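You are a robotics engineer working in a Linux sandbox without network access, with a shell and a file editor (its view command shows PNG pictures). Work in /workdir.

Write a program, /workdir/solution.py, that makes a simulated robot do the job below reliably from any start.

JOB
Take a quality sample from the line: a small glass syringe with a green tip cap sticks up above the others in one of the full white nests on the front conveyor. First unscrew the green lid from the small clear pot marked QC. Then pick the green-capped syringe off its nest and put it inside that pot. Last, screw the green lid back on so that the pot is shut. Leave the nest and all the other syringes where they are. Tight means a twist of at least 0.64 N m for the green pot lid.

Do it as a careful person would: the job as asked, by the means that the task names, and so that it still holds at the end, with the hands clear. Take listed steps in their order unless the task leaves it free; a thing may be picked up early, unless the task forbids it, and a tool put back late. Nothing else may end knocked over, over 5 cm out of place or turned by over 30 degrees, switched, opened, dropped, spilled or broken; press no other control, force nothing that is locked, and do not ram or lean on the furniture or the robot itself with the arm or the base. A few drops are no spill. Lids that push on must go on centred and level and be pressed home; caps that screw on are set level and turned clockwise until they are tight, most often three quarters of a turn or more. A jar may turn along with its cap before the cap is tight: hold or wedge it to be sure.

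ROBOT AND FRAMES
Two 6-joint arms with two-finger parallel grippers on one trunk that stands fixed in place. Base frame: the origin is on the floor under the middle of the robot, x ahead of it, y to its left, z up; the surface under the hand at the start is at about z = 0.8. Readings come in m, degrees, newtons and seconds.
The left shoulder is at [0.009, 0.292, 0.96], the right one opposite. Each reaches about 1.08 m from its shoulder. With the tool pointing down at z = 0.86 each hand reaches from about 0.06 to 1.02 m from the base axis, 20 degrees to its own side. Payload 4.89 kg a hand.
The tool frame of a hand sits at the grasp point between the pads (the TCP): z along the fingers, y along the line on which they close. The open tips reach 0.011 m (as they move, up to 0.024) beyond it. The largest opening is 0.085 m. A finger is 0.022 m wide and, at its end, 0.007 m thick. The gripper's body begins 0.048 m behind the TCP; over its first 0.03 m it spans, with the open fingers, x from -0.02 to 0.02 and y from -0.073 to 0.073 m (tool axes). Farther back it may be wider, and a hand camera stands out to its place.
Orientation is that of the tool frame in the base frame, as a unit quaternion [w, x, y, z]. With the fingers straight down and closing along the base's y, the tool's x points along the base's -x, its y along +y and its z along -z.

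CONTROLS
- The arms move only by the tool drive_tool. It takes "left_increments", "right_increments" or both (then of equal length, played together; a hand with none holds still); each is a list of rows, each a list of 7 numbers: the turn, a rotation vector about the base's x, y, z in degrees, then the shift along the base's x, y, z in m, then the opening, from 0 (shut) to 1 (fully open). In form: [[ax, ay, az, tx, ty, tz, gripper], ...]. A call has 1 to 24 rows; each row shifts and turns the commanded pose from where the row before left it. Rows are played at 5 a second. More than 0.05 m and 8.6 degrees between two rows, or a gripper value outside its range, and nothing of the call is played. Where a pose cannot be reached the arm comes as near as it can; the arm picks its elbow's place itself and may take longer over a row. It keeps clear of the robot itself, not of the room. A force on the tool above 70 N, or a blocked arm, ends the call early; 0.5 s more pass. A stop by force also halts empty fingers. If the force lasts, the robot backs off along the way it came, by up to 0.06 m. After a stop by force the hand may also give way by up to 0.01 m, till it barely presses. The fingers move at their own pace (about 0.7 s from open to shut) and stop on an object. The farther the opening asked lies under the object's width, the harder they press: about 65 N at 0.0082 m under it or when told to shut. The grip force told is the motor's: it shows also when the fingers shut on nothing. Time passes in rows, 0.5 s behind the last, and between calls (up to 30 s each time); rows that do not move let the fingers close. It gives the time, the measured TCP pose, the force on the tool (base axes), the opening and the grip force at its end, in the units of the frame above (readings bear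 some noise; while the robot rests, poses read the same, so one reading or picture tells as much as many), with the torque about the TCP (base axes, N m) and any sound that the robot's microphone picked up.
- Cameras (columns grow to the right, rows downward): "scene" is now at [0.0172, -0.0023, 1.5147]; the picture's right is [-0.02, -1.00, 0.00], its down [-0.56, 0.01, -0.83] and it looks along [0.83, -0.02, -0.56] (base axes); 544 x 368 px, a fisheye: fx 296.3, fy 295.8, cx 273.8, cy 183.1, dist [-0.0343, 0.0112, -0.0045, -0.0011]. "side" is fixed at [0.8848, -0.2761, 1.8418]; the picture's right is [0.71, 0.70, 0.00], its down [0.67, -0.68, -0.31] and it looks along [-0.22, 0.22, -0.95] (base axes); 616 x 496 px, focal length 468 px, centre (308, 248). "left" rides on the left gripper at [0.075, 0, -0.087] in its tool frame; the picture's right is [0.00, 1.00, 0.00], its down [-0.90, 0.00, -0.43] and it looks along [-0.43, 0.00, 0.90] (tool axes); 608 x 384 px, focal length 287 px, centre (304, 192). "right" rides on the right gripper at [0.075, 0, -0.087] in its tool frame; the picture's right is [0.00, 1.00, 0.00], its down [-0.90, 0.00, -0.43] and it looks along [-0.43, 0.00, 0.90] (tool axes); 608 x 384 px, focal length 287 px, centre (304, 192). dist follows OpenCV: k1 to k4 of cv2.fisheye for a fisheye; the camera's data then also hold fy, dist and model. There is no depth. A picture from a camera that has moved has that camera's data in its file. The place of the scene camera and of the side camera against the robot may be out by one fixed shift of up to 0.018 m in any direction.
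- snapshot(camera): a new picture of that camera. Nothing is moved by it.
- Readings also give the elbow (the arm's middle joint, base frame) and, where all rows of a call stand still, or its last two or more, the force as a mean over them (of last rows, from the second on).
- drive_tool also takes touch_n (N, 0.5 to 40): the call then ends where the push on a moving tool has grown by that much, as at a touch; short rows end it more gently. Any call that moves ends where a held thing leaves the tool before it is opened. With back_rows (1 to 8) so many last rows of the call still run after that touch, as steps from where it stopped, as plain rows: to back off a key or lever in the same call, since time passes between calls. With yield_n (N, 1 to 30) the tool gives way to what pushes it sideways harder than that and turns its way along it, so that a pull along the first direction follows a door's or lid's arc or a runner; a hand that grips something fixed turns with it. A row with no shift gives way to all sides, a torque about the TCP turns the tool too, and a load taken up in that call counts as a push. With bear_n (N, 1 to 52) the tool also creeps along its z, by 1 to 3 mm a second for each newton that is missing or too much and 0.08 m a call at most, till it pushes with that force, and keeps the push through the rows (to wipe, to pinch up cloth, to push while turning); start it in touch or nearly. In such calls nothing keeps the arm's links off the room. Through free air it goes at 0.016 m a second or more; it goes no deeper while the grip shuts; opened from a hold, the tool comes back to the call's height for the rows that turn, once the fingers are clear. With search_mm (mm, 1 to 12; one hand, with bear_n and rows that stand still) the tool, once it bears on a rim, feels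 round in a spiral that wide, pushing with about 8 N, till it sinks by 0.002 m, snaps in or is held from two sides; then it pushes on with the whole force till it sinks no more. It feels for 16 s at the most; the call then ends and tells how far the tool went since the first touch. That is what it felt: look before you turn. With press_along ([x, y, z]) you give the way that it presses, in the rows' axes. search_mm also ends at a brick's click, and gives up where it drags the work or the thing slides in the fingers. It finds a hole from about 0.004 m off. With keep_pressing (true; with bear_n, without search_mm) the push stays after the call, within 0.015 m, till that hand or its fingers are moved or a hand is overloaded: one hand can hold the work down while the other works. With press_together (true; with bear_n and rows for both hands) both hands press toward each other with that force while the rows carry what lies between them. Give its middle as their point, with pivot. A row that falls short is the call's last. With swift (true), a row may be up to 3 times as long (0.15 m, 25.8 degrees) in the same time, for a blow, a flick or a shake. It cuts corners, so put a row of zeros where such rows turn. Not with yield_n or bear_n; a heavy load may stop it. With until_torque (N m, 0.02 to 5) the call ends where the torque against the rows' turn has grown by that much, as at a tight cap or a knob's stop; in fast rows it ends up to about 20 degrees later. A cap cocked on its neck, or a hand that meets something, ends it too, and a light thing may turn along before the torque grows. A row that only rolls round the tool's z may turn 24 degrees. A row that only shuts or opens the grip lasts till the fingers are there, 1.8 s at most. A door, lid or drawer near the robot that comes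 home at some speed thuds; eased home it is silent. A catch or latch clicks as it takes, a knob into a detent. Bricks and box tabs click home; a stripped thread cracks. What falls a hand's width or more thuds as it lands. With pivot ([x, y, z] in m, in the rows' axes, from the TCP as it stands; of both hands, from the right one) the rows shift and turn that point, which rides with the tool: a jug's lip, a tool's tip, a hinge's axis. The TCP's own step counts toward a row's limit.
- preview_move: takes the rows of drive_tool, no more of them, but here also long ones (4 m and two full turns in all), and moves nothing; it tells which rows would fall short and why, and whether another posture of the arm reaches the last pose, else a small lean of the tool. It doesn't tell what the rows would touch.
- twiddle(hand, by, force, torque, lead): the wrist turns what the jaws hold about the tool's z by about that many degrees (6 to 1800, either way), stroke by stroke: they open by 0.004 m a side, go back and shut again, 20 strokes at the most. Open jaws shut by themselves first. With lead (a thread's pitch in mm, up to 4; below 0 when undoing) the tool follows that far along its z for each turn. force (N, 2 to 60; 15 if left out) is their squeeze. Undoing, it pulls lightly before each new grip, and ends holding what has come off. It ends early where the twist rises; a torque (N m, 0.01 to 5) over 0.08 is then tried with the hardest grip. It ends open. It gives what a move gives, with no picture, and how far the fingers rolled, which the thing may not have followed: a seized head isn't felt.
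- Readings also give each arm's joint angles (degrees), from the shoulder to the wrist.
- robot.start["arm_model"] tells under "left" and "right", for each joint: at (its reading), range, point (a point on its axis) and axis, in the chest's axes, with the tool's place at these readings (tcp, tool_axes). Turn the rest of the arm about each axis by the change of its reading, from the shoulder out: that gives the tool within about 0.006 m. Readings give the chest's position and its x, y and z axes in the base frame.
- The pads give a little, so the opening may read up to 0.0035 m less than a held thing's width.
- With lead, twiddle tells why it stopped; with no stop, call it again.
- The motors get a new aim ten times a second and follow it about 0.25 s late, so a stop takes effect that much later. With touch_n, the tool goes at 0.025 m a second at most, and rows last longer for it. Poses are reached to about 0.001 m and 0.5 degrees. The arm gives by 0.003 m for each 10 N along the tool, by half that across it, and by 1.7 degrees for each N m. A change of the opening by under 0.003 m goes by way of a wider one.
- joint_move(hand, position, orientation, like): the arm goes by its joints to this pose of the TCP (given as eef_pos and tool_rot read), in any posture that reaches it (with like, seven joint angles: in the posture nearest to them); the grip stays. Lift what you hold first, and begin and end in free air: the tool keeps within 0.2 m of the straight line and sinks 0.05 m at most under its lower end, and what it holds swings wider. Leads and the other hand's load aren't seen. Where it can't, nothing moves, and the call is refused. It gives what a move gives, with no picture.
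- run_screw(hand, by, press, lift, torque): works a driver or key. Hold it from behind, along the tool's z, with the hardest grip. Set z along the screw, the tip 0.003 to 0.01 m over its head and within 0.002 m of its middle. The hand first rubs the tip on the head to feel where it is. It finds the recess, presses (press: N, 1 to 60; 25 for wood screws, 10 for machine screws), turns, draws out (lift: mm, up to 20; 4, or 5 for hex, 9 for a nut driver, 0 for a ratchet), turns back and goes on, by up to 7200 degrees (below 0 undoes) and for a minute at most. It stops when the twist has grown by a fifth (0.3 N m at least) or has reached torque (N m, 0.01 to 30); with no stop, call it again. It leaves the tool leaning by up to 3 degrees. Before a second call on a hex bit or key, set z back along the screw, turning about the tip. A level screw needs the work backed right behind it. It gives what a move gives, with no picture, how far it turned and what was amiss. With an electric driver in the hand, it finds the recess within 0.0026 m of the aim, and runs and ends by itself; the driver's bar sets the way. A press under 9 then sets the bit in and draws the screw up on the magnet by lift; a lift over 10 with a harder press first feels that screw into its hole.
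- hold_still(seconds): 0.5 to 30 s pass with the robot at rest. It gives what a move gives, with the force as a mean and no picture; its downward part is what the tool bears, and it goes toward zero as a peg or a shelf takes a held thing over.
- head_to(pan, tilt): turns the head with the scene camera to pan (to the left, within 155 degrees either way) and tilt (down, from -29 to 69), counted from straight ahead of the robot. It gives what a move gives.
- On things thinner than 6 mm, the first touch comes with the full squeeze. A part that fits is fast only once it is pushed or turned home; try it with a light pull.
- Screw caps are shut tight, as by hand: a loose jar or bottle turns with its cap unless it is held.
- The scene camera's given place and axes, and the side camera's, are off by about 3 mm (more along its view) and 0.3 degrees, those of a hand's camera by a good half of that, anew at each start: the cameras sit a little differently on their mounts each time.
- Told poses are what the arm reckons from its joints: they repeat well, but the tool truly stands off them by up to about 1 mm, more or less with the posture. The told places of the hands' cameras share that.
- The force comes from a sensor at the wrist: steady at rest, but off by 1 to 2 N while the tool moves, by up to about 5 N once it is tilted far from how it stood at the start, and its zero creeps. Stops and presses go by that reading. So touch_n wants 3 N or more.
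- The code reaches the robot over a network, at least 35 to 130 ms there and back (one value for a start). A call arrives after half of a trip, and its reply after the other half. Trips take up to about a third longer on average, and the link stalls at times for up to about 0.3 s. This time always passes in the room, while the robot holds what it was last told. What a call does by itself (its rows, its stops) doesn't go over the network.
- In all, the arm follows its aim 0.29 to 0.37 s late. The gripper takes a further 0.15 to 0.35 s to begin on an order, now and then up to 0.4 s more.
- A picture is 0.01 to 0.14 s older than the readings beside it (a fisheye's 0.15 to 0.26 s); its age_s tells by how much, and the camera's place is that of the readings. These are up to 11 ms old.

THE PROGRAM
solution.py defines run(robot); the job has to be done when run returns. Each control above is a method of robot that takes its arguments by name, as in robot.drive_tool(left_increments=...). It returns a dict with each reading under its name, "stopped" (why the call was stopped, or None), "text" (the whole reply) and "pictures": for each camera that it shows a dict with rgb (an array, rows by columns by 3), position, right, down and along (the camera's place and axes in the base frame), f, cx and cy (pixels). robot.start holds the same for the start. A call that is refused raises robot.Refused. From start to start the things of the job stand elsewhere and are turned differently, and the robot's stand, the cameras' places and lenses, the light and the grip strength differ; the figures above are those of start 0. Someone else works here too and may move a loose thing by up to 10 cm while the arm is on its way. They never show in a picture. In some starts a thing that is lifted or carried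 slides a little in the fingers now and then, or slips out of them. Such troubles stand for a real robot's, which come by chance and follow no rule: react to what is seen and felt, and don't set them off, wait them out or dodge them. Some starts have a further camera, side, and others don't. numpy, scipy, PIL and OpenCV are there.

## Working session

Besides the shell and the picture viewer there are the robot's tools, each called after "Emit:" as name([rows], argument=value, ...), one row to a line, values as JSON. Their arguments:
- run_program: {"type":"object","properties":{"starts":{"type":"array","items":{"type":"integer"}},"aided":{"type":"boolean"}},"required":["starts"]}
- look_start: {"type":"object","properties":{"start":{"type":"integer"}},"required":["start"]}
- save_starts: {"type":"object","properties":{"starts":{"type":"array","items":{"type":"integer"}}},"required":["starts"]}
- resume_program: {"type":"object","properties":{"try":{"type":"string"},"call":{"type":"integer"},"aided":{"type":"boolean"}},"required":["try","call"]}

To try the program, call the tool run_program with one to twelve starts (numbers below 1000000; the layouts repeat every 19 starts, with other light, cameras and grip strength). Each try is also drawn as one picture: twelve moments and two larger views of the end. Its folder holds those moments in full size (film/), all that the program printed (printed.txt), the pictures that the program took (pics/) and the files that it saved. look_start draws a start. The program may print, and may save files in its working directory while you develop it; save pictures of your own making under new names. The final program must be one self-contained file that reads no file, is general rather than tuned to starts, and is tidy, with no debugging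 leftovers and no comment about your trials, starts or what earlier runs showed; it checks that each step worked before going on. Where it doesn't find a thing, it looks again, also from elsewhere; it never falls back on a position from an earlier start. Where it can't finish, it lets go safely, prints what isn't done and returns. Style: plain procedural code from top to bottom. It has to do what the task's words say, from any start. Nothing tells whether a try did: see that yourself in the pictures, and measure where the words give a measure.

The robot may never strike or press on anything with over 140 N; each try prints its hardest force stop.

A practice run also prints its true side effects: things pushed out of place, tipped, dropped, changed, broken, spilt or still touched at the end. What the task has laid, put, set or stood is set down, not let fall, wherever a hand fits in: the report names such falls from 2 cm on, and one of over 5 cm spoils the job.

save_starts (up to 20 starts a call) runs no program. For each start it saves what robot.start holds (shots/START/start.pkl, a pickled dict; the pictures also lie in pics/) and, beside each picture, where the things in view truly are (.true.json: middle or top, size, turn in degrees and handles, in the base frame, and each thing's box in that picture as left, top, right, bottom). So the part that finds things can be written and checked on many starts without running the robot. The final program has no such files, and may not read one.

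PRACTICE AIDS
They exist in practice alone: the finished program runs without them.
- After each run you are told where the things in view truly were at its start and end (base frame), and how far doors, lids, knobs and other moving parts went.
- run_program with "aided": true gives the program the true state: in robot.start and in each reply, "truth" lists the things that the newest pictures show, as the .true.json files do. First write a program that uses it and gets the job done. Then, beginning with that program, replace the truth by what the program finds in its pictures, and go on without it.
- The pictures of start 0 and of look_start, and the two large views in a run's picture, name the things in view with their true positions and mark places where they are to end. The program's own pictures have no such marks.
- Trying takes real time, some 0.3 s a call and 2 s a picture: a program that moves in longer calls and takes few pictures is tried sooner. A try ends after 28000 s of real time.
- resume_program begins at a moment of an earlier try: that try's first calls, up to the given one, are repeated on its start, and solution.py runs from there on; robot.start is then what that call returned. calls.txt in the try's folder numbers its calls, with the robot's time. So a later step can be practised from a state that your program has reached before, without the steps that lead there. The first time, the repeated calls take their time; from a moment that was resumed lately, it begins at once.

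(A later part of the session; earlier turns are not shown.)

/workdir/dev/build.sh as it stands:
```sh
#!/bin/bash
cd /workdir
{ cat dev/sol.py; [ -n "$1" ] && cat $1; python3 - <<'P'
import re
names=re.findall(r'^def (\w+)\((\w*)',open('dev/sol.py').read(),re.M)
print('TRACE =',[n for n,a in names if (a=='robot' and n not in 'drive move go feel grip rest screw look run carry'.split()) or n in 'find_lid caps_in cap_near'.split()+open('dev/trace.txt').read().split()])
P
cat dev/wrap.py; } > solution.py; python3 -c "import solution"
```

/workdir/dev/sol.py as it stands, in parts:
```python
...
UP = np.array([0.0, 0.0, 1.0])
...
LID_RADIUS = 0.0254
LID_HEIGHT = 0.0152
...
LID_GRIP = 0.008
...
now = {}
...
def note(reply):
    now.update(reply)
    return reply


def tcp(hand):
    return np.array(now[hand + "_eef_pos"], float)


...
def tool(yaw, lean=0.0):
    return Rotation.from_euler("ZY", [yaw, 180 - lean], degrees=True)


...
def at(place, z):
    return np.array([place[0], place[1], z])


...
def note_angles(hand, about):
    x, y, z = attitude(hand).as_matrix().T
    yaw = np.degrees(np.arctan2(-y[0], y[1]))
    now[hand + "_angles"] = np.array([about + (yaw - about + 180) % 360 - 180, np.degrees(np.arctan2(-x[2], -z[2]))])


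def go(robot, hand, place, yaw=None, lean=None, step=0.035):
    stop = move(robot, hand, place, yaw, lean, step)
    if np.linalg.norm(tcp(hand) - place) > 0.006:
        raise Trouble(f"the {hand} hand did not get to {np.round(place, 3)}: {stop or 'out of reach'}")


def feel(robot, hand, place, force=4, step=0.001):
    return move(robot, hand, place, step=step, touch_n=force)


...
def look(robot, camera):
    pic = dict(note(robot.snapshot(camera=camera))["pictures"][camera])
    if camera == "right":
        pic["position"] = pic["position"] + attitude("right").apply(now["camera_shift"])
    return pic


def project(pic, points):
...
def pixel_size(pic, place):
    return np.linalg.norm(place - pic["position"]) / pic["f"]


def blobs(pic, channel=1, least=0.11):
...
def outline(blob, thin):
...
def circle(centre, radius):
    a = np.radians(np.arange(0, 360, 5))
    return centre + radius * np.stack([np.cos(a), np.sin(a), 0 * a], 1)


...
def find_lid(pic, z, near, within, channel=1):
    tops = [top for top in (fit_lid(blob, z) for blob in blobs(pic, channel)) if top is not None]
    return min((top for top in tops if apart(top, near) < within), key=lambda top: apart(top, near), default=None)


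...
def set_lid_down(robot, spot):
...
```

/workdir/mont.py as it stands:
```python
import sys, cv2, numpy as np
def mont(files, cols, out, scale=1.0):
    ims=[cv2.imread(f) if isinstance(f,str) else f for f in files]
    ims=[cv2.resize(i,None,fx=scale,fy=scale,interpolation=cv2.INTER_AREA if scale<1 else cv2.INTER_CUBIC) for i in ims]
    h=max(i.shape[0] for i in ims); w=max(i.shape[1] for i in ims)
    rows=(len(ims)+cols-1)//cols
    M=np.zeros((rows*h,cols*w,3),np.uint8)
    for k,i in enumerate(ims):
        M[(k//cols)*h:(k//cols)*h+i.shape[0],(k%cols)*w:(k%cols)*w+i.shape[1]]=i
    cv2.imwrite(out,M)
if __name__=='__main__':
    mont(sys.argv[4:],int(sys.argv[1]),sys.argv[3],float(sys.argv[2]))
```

View /workdir/v/a.png

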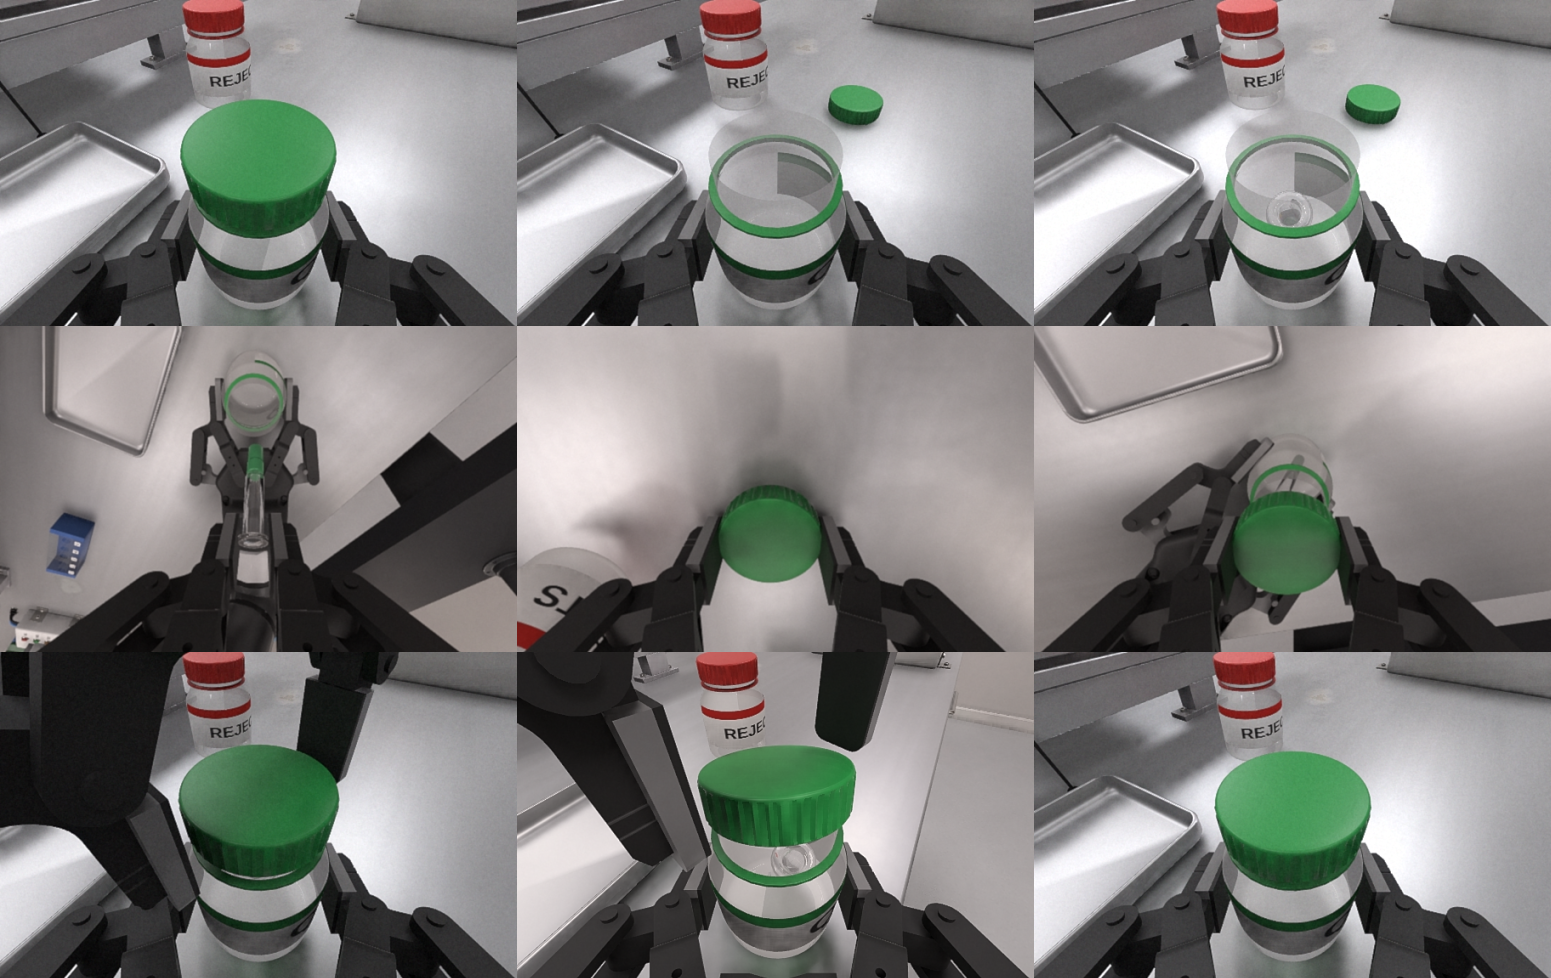

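```bash
cd /workdir && for d in runs/010_start* runs/011_start*; do python3 - $d <<'E'
import sys,re,numpy as np
t=open(sys.argv[1]+'/log.txt').read()
shut=np.array(eval(re.search(r"'shut': (\[.*?\])",t)[1])); last=eval(re.findall(r"find_lid = (.*)",t)[-1])
print(sys.argv[1][14:],None if last is None else ((np.array(last)-shut)*1000).round(1),end='; ')
E
done; echo
cat > dev/t1.py <<'E'

def _test(robot):
    note(robot.start)
    now.update(left_opening=0.0, right_opening=0.0, camera_shift=np.array([0.0008,0.0002,0.001]))
    note_angles("left", 120); note_angles("right", 120)
    pot={'top': np.array([0.4846, -0.0012, 0.8866]), 'yaw': 121.1072, 'shut': np.array([0.4844, -0.0025, 0.8833]), 'bench': 0.8001}
    over = pot["top"] + (LID_GRIP + 0.026) * UP
    for off in ([0,0],[0.0015,0],[-0.0015,0],[0,0.003],[-0.005,0.001],[0.003,0.002]):
        go(robot,"right",over+[*off,0])
        find_lid(look(robot,"right"),tcp("right")[2]-LID_GRIP,tcp("right"),0.03)
        feel(robot, "right", pot["top"] + [*off,0]+ (LID_GRIP - 0.003) * UP)
        r=note(robot.drive_tool(right_increments=[[0,0,0,0,0,0,0]]*3,bear_n=8,search_mm=5))
        print(off,tcp("right"),r['t'],r['stopped'],[l for l in r['text'].split('\n') if not l.startswith(('left','right','chest','head','t:'))])
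        look(robot,"left")
        go(robot,"right",at(tcp("right"),over[2]))
    set_lid_down(robot,np.array([0.5044,-0.172,0.8]))
    rim=at(pot['top'],0.883)
    for yaw,lean,h in ((121,0,0.23),(121,-10,0.23),(20,-10,0.17)):
        go(robot,"right",at(tcp("right"),1.03))
        p=rim+h*UP-tool(yaw,lean).apply([0.075,0,-0.087])
        go(robot,"right",at(p,1.03),yaw,lean)
        go(robot,"right",p)
        look(robot,"right")
E
dev/build.sh dev/t1.py
```

```text
10 [-0.1 -0.2  0.5]; 11 [ 1.2 -1.6  0.2]; 12 [-0.3 -0.5  0.1]; 13 [0.4 0.  0.2]; 2 [-0.5 -0.3  0.2]; 3 [0.2 0.  0.2]; 4 [ 0.  -0.4  0.4]; 5 [-0.5 -0.4  0. ]; 6 [ 0.  -1.1  0.1]; 7 [ 1.6 -1.1  0. ]; 8 [0.  0.3 0.4]; 9 [ 0.  -2.   0.4]; 14 [0.3 0.  0. ]; 15 [0.5 0.4 0.1]; 16 [-0.6 -1.6  0.4]; 17 [-1.1 -1.5  0.5]; 18 [-0.2  0.6  0.3]; 19 [ 0.1 -0.3  0.2]; 20 [-0.1 -0.8  0.1]; 21 [-0.1 -0.3  0. ]; 22 [-0.4 -0.6  0.3]; 23 [-0.3 -0.8  0.6]; 24 [-0.3  0.1  0.2]; 25 [-0.1 -0.3  0. ]; 
```

Emit:
resume_program(try="010_start10", call=100, aided=true)

```text
start 10: the program ran to its end; ended at 281 s after 53 calls; force stops 0; side effects: qc pot is still touched; picture: runs/012_start10/film.png
truly, at the start (base frame, m): quality sample pot middle [0.485, 0.0, 0.841], turned -90.0 degrees; green capped syringe middle [0.976, -0.135, 0.948], turned -90.0 degrees; front right syringe nest middle [1.026, -0.135, 0.906], turned -90.0 degrees; red pot lid middle [0.61, -0.13, 0.879], turned -90.0 degrees; green pot lid middle [0.485, 0.0, 0.879], turned -90.0 degrees; reject pot middle [0.61, -0.13, 0.841], turned -90.0 degrees; steel tray middle [0.617, 0.07, 0.809], turned -88.0 degrees; red emergency stop button middle [0.607, -0.595, 0.907], slid to 0.0 (shut 0.0, open 0.007); syringe middle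 [0.933, -0.195, 0.884], turned -90.0 degrees; syringe middle [0.943, -0.213, 0.884], turned -90.0 degrees; syringe middle [0.933, -0.161, 0.884], turned -90.0 degrees; row lifter switch middle [0.512, -0.595, 0.888], turned to 45.0 degrees (shut -45.0, open 45.0); syringe middle [0.943, -0.178, 0.884], turned -90.0 degrees; syringe middle [0.953, -0.195, 0.884], turned -90.0 degrees; syringe middle [0.933, -0.127, 0.884], turned -90.0 degrees; blue sample rack middle [0.775, 0.32, 0.817], turned -90.0 degrees
truly, at the end (base frame, m): quality sample pot middle [0.483, -0.001, 0.842], turned -91.0 degrees; green capped syringe middle [0.482, -0.004, 0.831], turned 11.0 degrees; front right syringe nest middle [1.026, -0.135, 0.906], turned -90.0 degrees; steel tray middle [0.617, 0.07, 0.809], turned -88.0 degrees; red pot lid middle [0.61, -0.13, 0.879], turned -90.0 degrees; green pot lid middle [0.505, -0.173, 0.807], turned -167.0 degrees; reject pot middle [0.61, -0.13, 0.841], turned -90.0 degrees; blue sample rack middle [0.775, 0.32, 0.817], turned -90.0 degrees; syringe middle [0.933, -0.058, 0.884], turned -90.0 degrees; syringe middle [0.933, 0.114, 0.884], turned -90.0 degrees; syringe middle [0.933, -0.092, 0.884], turned -90.0 degrees; syringe middle [0.943, 0.097, 0.884], turned -90.0 degrees; syringe middle [0.943, -0.075, 0.884], turned -90.0 degrees; syringe middle [0.933, 0.149, 0.884], turned -90.0 degrees; right cupboard door middle [0.443, -0.15, 0.444], turned to 0.0 degrees (shut 0.0, open 100.0); syringe middle [0.943, 0.131, 0.884], turned -90.0 degrees
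truly, parts that move: red emergency stop button slides from 0 (shut) to 7 (open) mm: 0 at the start, 0 to 0 on the way, 0 at the end; row lifter switch turns from -45 (shut) to 45 (open) degrees: 45 at the start, 45 to 45 on the way, 45 at the end; nest stops switch turns from -45 (shut) to 45 (open) degrees: -45 at the start, -45 to -45 on the way, -45 at the end; blue reset button slides from 0 (shut) to 4 (open) mm: -0 at the start, -0 to -0 on the way, -0 at the end; right cupboard door turns from 0 (shut) to 100 (open) degrees: 0 at the start, 0 to 0 on the way, 0 at the end
h: [-0.002, 0.0001, -0.0082]', 'stopped in row 3 (right hand): it sank and bears again, or is held from two sides; the commanded pose is now the measured one']
[0.0015, 0] [ 0.4831 -0.0002  0.898 ] 184.3 stopped in row 3 (right hand): it sank and bears again, or is held from two sides; the commanded pose is now the measured one ['the right tool went since the first touch: [-0.0032, 0.0013, -0.0083]', 'stopped in row 3 (right hand): it sank and bears again, or is held from two sides; the commanded pose is now the measured one']
[-0.0015, 0] [ 0.4834 -0.0007  0.8978] 209.1 None ['the right tool went since the first touch: [0.0002, 0.0002, 0.0]']
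[0, 0.003] [0.4829 0.0001 0.8981] 220.9 stopped in row 3 (right hand): it sank and bears again, or is held from two sides; the commanded pose is now the measured one ['the right tool went since the first touch: [-0.0019, -0.002, -0.0082]', 'stopped in row 3 (right hand): it sank and bears again, or is held from two sides; the commanded pose is now the measured one']
[-0.005, 0.001] [ 0.4822 -0.0004  0.8981] 231.7 stopped in row 3 (right hand): it sank and bears again, or is held from two sides; the commanded pose is now the measured one ['the right tool went since the first touch: [0.002, -0.0004, -0.0082]', 'stopped in row 3 (right hand): it sank and bears again, or is held from two sides; the commanded pose is now the measured one']
[0.003, 0.002] [ 0.4854 -0.0042  0.9063] 254.9 None ['the right tool went since the first touch: [-0.0027, -0.0051, 0.0]']
EVENTS ['4:the right tool went since the first touch: [-0.002, 0.0001, -0.0082]', '4:stopped in row 3 (right hand): it sank and bears again, or is held from two sides; the commanded pose is now the measured one', '10:the right tool went since the first touch: [-0.0032, 0.0013, -0.0083]', '10:stopped in row 3 (right hand): it sank and bears again, or is held from two sides; the commanded pose is now the measured one', '16:the right tool went since the first touch: [0.0002, 0.0002, 0.0]', '22:the right tool went since the first touch: [-0.0019, -0.002, -0.0082]', '22:stopped in row 3 (right hand): it sank and bears again, or is held from two sides; the commanded pose is now the measured one', '28:the right tool went since the first touch: [0.002, -0.0004, -0.0082]', '28:stopped in row 3 (right hand): it sank and bears again, or is held from two sides; the commanded pose is now the measured one', '34:the right tool went since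 the first touch: [-0.0027, -0.0051, 0.0]']
```

```bash
cd /workdir && grep -vE "^>>>" runs/012_start10/log.txt | cut -c1-105 | head -60; ls runs/012_start10/pics | grep png | tr '\n' ' '
```

```text
1 t162.6 drive r [0.4845, -0.0009, 0.921] y166.0 l-0.2 F[-0.7, -0.2, 0.1] Tz0.03 w0.05 g59.4 
2 snap right
      TRUE quality sample pot ([0.484, -0.001, 0.842], -90.0, 0)
      TRUE green capped syringe ([0.482, -0.002, 0.835], 11.0, 24)
      TRUE green pot lid ([0.486, -0.001, 0.905], -91.0, 0)
      TRUE steel tray ([0.617, 0.07, 0.809], -88.0, 0)
      TRUE reject pot ([0.61, -0.13, 0.841], -90.0, 0)
   <<< find_lid = None
3 t166.8 drive r [0.4851, -0.0009, 0.9064] y166.0 l-0.1 F[-1.2, -0.6, 1.7] Tz0.01 w0.05 g59.7 ['stopped i
4 t172.6 drive r [0.483, -0.0006, 0.898] y166.0 l-0.2 F[-0.2, -0.4, 2.2] Tz0.01 w0.05 g59.9 ['the right t
5 snap left
      TRUE green capped syringe ([0.482, -0.002, 0.835], 10.0, 25)
      TRUE green pot lid ([0.484, -0.001, 0.882], -91.0, 0)
6 t173.5 drive r [0.4831, -0.0002, 0.9211] y166.0 l-0.2 F[-0.8, -0.5, 0.1] Tz0.01 w0.05 g59.5 
7 t174.4 drive r [0.4863, -0.0013, 0.9196] y166.0 l-0.2 F[-0.6, 0.2, 0.1] Tz0.01 w0.05 g59.7 
8 snap right
      TRUE green pot lid ([0.487, -0.002, 0.903], -91.0, 0)
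   <<< find_lid = None
9 t178.4 drive r [0.4864, -0.0018, 0.9065] y166.0 l-0.1 F[-0.9, 0.1, 1.8] Tz0.02 w0.05 g59.6 ['stopped in
10 t184.3 drive r [0.4831, -0.0002, 0.898] y166.0 l-0.3 F[-1.5, -0.3, 2.4] Tz0.01 w0.05 g60.0 ['the right
11 snap left
      TRUE green capped syringe ([0.482, -0.003, 0.835], 10.0, 26)
      TRUE green pot lid ([0.484, -0.001, 0.882], -91.0, 0)
12 t185.3 drive r [0.4835, -0.0003, 0.9211] y166.0 l-0.1 F[-0.1, 0.4, 0.8] Tz0.0 w0.05 g59.1 
13 t186.2 drive r [0.4828, -0.0013, 0.9198] y166.0 l-0.1 F[-0.3, 0.5, 0.1] Tz0.02 w0.05 g59.0 
14 snap right
      TRUE green capped syringe ([0.482, -0.003, 0.835], 10.0, 27)
      TRUE green pot lid ([0.484, -0.001, 0.904], -91.0, 0)
   <<< find_lid = None
15 t191.8 drive r [0.4831, -0.001, 0.8979] y166.0 l-0.2 F[-1.0, 1.1, 1.3] Tz0.05 w0.05 g59.6 ['stopped in
16 t209.1 drive r [0.4834, -0.0007, 0.8978] y165.4 l-0.0 F[-4.3, -1.1, 10.6] Tz0.07 w0.05 g59.0 ['the rig
17 snap left
      TRUE quality sample pot ([0.484, -0.001, 0.841], -90.0, 0)
      TRUE green capped syringe ([0.482, -0.003, 0.834], 10.0, 27)
      TRUE green pot lid ([0.484, -0.001, 0.882], -92.0, 0)
18 t210.1 drive r [0.4838, -0.001, 0.9169] y165.9 l-0.0 F[-0.5, -0.9, -0.2] Tz0.01 w0.05 g59.4 
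19 t211.0 drive r [0.4844, 0.0019, 0.9203] y165.9 l-0.0 F[-1.0, -1.2, 0.0] Tz0.02 w0.05 g58.9 
20 snap right
      TRUE quality sample pot ([0.484, -0.001, 0.842], -90.0, 0)
      TRUE green capped syringe ([0.481, -0.003, 0.834], 10.0, 27)
      TRUE green pot lid ([0.485, 0.002, 0.905], -91.0, 0)
   <<< find_lid = None
21 t215.1 drive r [0.4848, 0.0021, 0.9066] y165.9 l-0.0 F[-1.1, 0.0, 2.4] Tz0.02 w0.05 g59.5 ['stopped in
22 t220.9 drive r [0.4829, 0.0001, 0.8981] y165.9 l-0.4 F[-1.1, -0.2, 2.1] Tz0.01 w0.05 g59.3 ['the right
23 snap left
      TRUE quality sample pot ([0.484, -0.001, 0.842], -91.0, 0)
      TRUE green capped syringe ([0.483, -0.004, 0.831], 12.0, 42)
      TRUE green pot lid ([0.484, 0.0, 0.882], -91.0, 0)
24 t221.8 drive r [0.483, 0.0001, 0.9206] y165.7 l-0.1 F[-0.8, 0.8, 1.0] Tz0.02 w0.05 g59.6 
25 t222.7 drive r [0.4801, 0.0004, 0.9207] y165.7 l-0.1 F[-0.1, 0.5, 1.0] Tz0.02 w0.05 g58.9 
26 snap right
      TRUE quality sample pot ([0.484, 0.0, 0.842], -91.0, 0)
      TRUE green pot lid ([0.481, 0.0, 0.905], -91.0, 0)
   <<< find_lid = None
27 t226.7 drive r [0.4802, -0.0001, 0.9066] y165.7 l-0.1 F[-0.1, -0.3, 2.0] Tz0.02 w0.05 g59.7 ['stopped 
28 t231.7 drive r [0.4822, -0.0004, 0.8981] y165.9 l-0.3 F[-0.8, 0.8, 2.0] Tz0.03 w0.05 g59.3 ['the right
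29 snap left
      TRUE quality sample pot ([0.484, -0.001, 0.842], -91.0, 0)
      TRUE green capped syringe ([0.483, -0.004, 0.831], 11.0, 42)
      TRUE green pot lid ([0.483, -0.001, 0.882], -91.0, 0)
125_right.png 127_right.png 131_left.png 134_right.png 138_left.png 141_right.png 145_left.png 148_right.png 152_left.png 155_right.png 158_left.png 162_right.png 166_left.png 177_right.png 181_right.png 185_right.png 
```

```bash
cd /workdir && P=runs/012_start10/pics; python3 mont.py 3 0.85 v/a.png $P/127_right.png $P/131_left.png $P/166_left.png $P/177_right.png $P/181_right.png $P/185_right.png; cat $P/127_right.json; sed -n 1,25p dev/vis.py
```

```text
{"position": [0.5571, -0.0182, 1.0088], "right": [-0.2424, -0.9702, 0.0063], "down": [-0.8769, 0.2218, 0.4265], "along": [-0.4153, 0.0979, -0.9044], "f": 287.1, "cx": 304.0, "cy": 192.0, "age_s": 0.043}TABLE=0.8; LID_RADIUS=0.0254; LID_HEIGHT=0.0152; SHUT_HEIGHT=0.0865
UP=np.array([0,0,1.0])
def project(pic, points):
    d = np.asarray(points, float) - pic["position"]
    x, y, z = d @ pic["right"], d @ pic["down"], d @ pic["along"]
    if pic.get("model") == "fisheye":
        r = np.maximum(np.hypot(x, y), 1e-9)
        angle = np.arctan2(r, z)
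        scale = angle * np.polyval([*pic["dist"][::-1], 1], angle ** 2) / r
    else:
        scale = 1 / np.maximum(z, 1e-3)
    return np.stack([pic["cx"] + pic["f"] * x * scale, pic["cy"] + pic.get("fy", pic["f"]) * y * scale], -1) - 0.5
def ray(pic, pixel):
    x = (pixel[0] + 0.5 - pic["cx"]) / pic["f"]
    y = (pixel[1] + 0.5 - pic["cy"]) / pic.get("fy", pic["f"])
    z = 1.0
    if pic.get("model") == "fisheye":
        angle = r = max(np.hypot(x, y), 1e-9)
        for _ in range(8):
            angle = r / np.polyval([*pic["dist"][::-1], 1], angle ** 2)
        z = r / np.tan(angle)
    d = x * pic["right"] + y * pic["down"] + z * pic["along"]
    return d / np.linalg.norm(d)
def at_height(pic, pixel, z):
    d = ray(pic, pixel)
```

View /workdir/v/a.png

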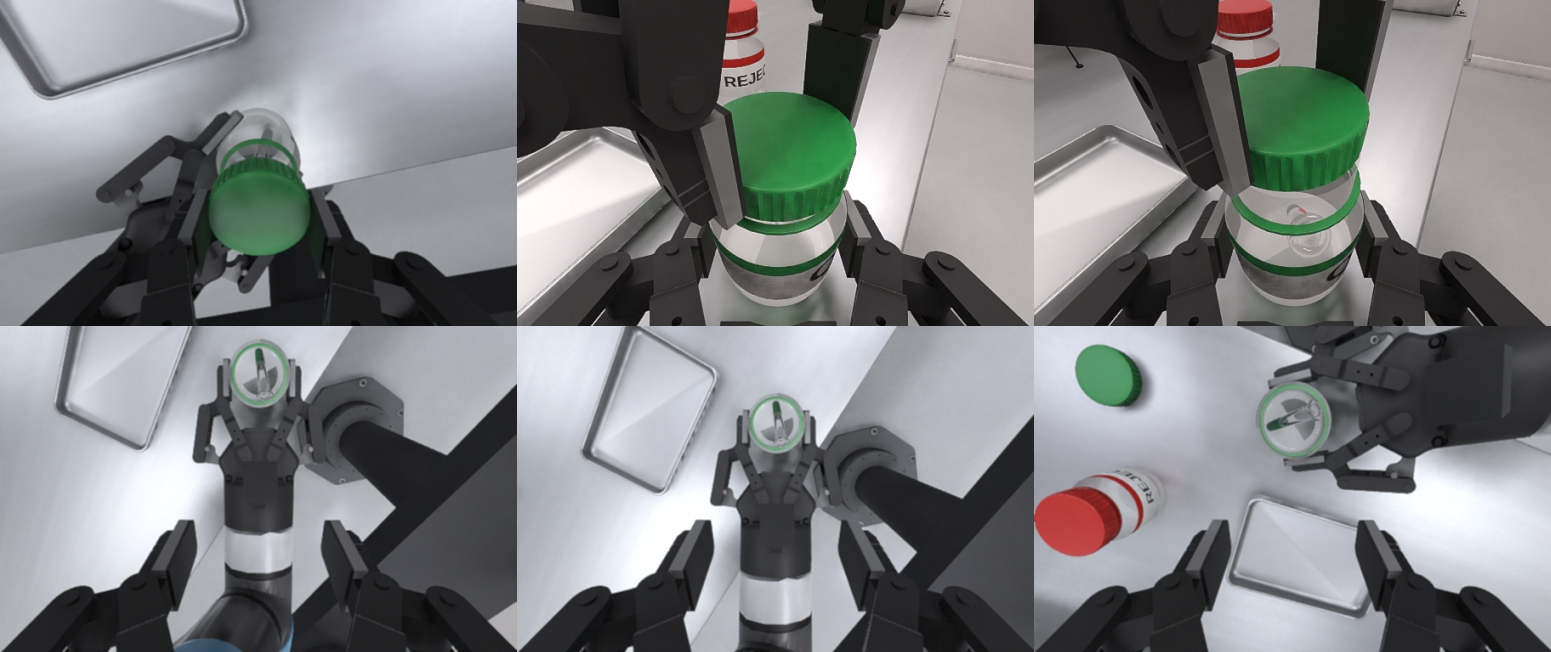

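```bash
cd /workdir && cat > dev/load.py <<'E'
import json,cv2,numpy as np,sys,glob,re
sys.path.insert(0,'/workdir/dev')
import sol
from sol import *
np.set_printoptions(precision=4,suppress=True,linewidth=200)
def load(f):
    p={k:(np.array(v) if isinstance(v,list) else v) for k,v in json.load(open(f[:-4]+'.json')).items()}
    p['rgb']=cv2.imread(f)[...,::-1].copy(); return p
def snaps(d):
    """(section, file, truth dict, right tcp, left tcp) per snapshot"""
    files=[f for f in sorted(glob.glob(d+'/pics/*.png')) if '/000_' not in f]
    out=[];sec='';truth={};pos={}
    for l in open(d+'/log.txt'):
        if l.startswith('>>>'): sec=l.split()[1]
        m=re.match(r'\d+ t\S+ \S+ (.) \[(.*?)\] y(\S+) l(\S+)',l)
        if m: pos[m[1]]=(np.array(eval(m[2])),float(m[3]),float(m[4]))
        if re.match(r'\d+ snap',l):
            truth=dict(truth); out.append((sec,files[len(out)],truth,dict(pos)))
        m=re.search(r'TRUE (.*?) \(\[(.*?)\], (.*?), (.*?)\)',l)
        if m: truth[m[1].split()[-1] if 'reject' not in m[1] else 'red']=np.array(eval(m[2]))
    return out
E
cat > dev/e1.py <<'E'
from load import *
tiles=[]
for d in sorted(glob.glob('/workdir/runs/01[01]_start*')):
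    S=snaps(d)
    a=[s for s in S if s[0]=='pick_lid'][-1]; b=[s for s in S if s[0]=='seat_lid'][0]
    res=[]
    for sec,f,t,pos in (a,b):
        pic=load(f); c=pos['r'][0]
        top=find_lid(pic,c[2]-LID_GRIP,c,0.03)
        res.append(None if top is None else (1000*tool(pos['r'][1]).inv().apply(top-t['lid']-0.0076*UP)).round(1))
        im=pic['rgb'][...,::-1].copy()
        for bl in blobs(pic):
            if bl['area']>2000:
                e=outline(bl,0.007/pixel_size(pic,c))
                cv2.polylines(im,[e.round().astype(np.int32)],True,(0,0,255))
        if sec=='seat_lid': tiles.append(im[150:340,204:404])
    print(d[-7:],res)
import mont
mont.mont(tiles,8,'/workdir/v/a.png',1.0)
E
cp mont.py dev/; cd dev && python3 e1.py
```

```text
start10 [None, None]
start11 [None, None]
start12 [None, None]
start13 [array([ 5. ,  0.3, -6.3]), None]
_start2 [None, None]
_start3 [None, array([ 2.4, -0.7, -7.3])]
_start4 [None, None]
_start5 [array([ 9.4, -0.7, -6.6]), array([ 4. ,  0.3, -0.7])]
_start6 [None, None]
_start7 [array([-0.2,  0.7, -0.7]), array([-1.5,  0.4,  0. ])]
_start8 [None, None]
_start9 [None, None]
start14 [None, None]
start15 [None, None]
start16 [array([ 10.3,   0.1, -10.2]), None]
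start17 [array([ 11.9,  -1.1, -11. ]), array([ 9.5, -1. , -9.3])]
start18 [None, None]
start19 [None, array([ 12.9,  -0.2, -10.4])]
start20 [None, None]
start21 [array([ 5.8, -1.1, -7. ]), None]
start22 [array([10.1,  1. , -8.2]), None]
start23 [array([ 9.2, -0.7, -9.1]), None]
start24 [None, None]
start25 [array([ 7.2, -0.9, -4.3]), array([ 6.1,  0.2, -5.1])]
```

View /workdir/v/a.png

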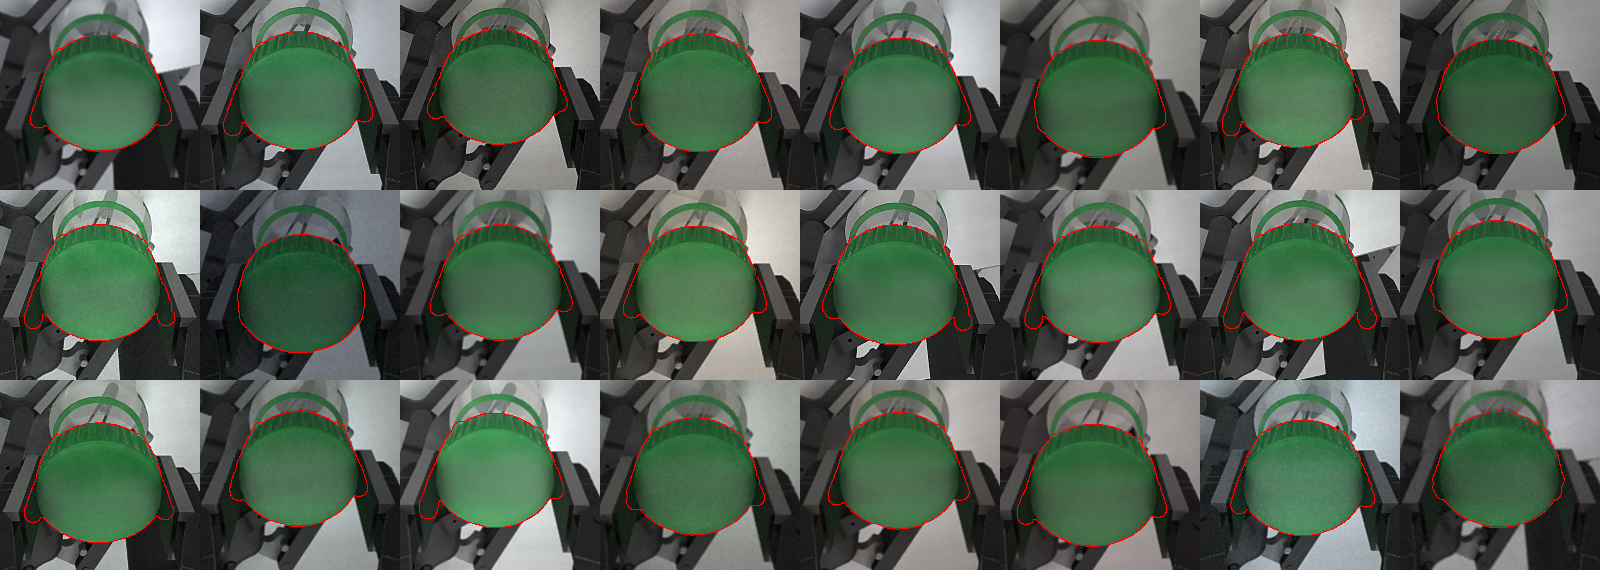

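```bash
cd /workdir/dev && cat > e2.py <<'E'
from load import *
def inhand(pic,c,R):
    blob=max(blobs(pic),key=lambda b:b['area'])
    rows=outline(blob,0.007/pixel_size(pic,c))[:,1]
    def top(o): return c+R.apply([o[0],0,o[1]])
    def misfit(o):
        v=project(pic,np.r_[circle(top(o),LID_RADIUS),circle(top(o)-LID_HEIGHT*UP,LID_RADIUS)])[:,1]
        return v.min()-rows.min(),v.max()-rows.max()
    return top(least_squares(misfit,[0,LID_GRIP],x_scale=1e-3).x)
A=[]
for d in sorted(glob.glob('/workdir/runs/01[01]_start*')):
    S=snaps(d)
    sh=np.array([float(x) for x in re.search(r'shift \[(.*?)\]',open(d+'/log.txt').read())[1].split()])
    a=[s for s in S if s[0]=='pick_lid'][-1]; b=[s for s in S if s[0]=='seat_lid'][0]
    res=[]
    for sec,f,t,pos in (a,b):
        pic=load(f); c=pos['r'][0]; R=tool(*pos['r'][1:])
        pic['position']=pic['position']+R.apply(sh)
        res.append((1000*R.inv().apply(inhand(pic,c,R)-t['lid']-0.0076*UP)).round(1))
    A.append(np.r_[res[0],res[1]])
A=np.array(A);print(A[:,[0,2,3,5]].T);print(A.mean(0),A.std(0))
E
python3 e2.py
```

```text
[[-0.4 -1.4 -2.3 -2.2 -1.5 -2.7 -1.6 -2.2 -0.8 -0.6 -0.  -0.9 -1.6 -0.9 -2.3 -2.  -2.2 -0.9 -1.9 -1.4 -1.1 -2.1 -0.3 -0.2]
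 [ 2.6  3.   1.9  1.7  2.2  2.7  2.8  2.6  2.4  1.1  2.5  2.9  2.2  2.1  1.4  1.6  2.5  3.4  3.5  3.7  2.   3.5  1.8  1.9]
 [-0.8 -1.1 -1.  -2.2 -1.6 -1.6  0.1 -0.7  0.1 -1.5 -0.4  0.7 -0.4 -1.7 -1.6 -1.2 -1.5 -0.7 -0.5 -1.1 -0.9 -1.9 -1.2 -1.1]
 [ 1.4  1.6  0.9  1.4  1.6  1.   0.6  1.1  0.6  1.3  1.4  1.8  0.9  0.5  1.1  0.2  1.8  1.7  1.5  1.4  1.4  1.2  0.6  1.1]]
[-1.3958 -0.0208  2.4167 -0.9917  0.0042  1.1708] [0.7602 0.5091 0.6793 0.6751 0.4467 0.4277]
```

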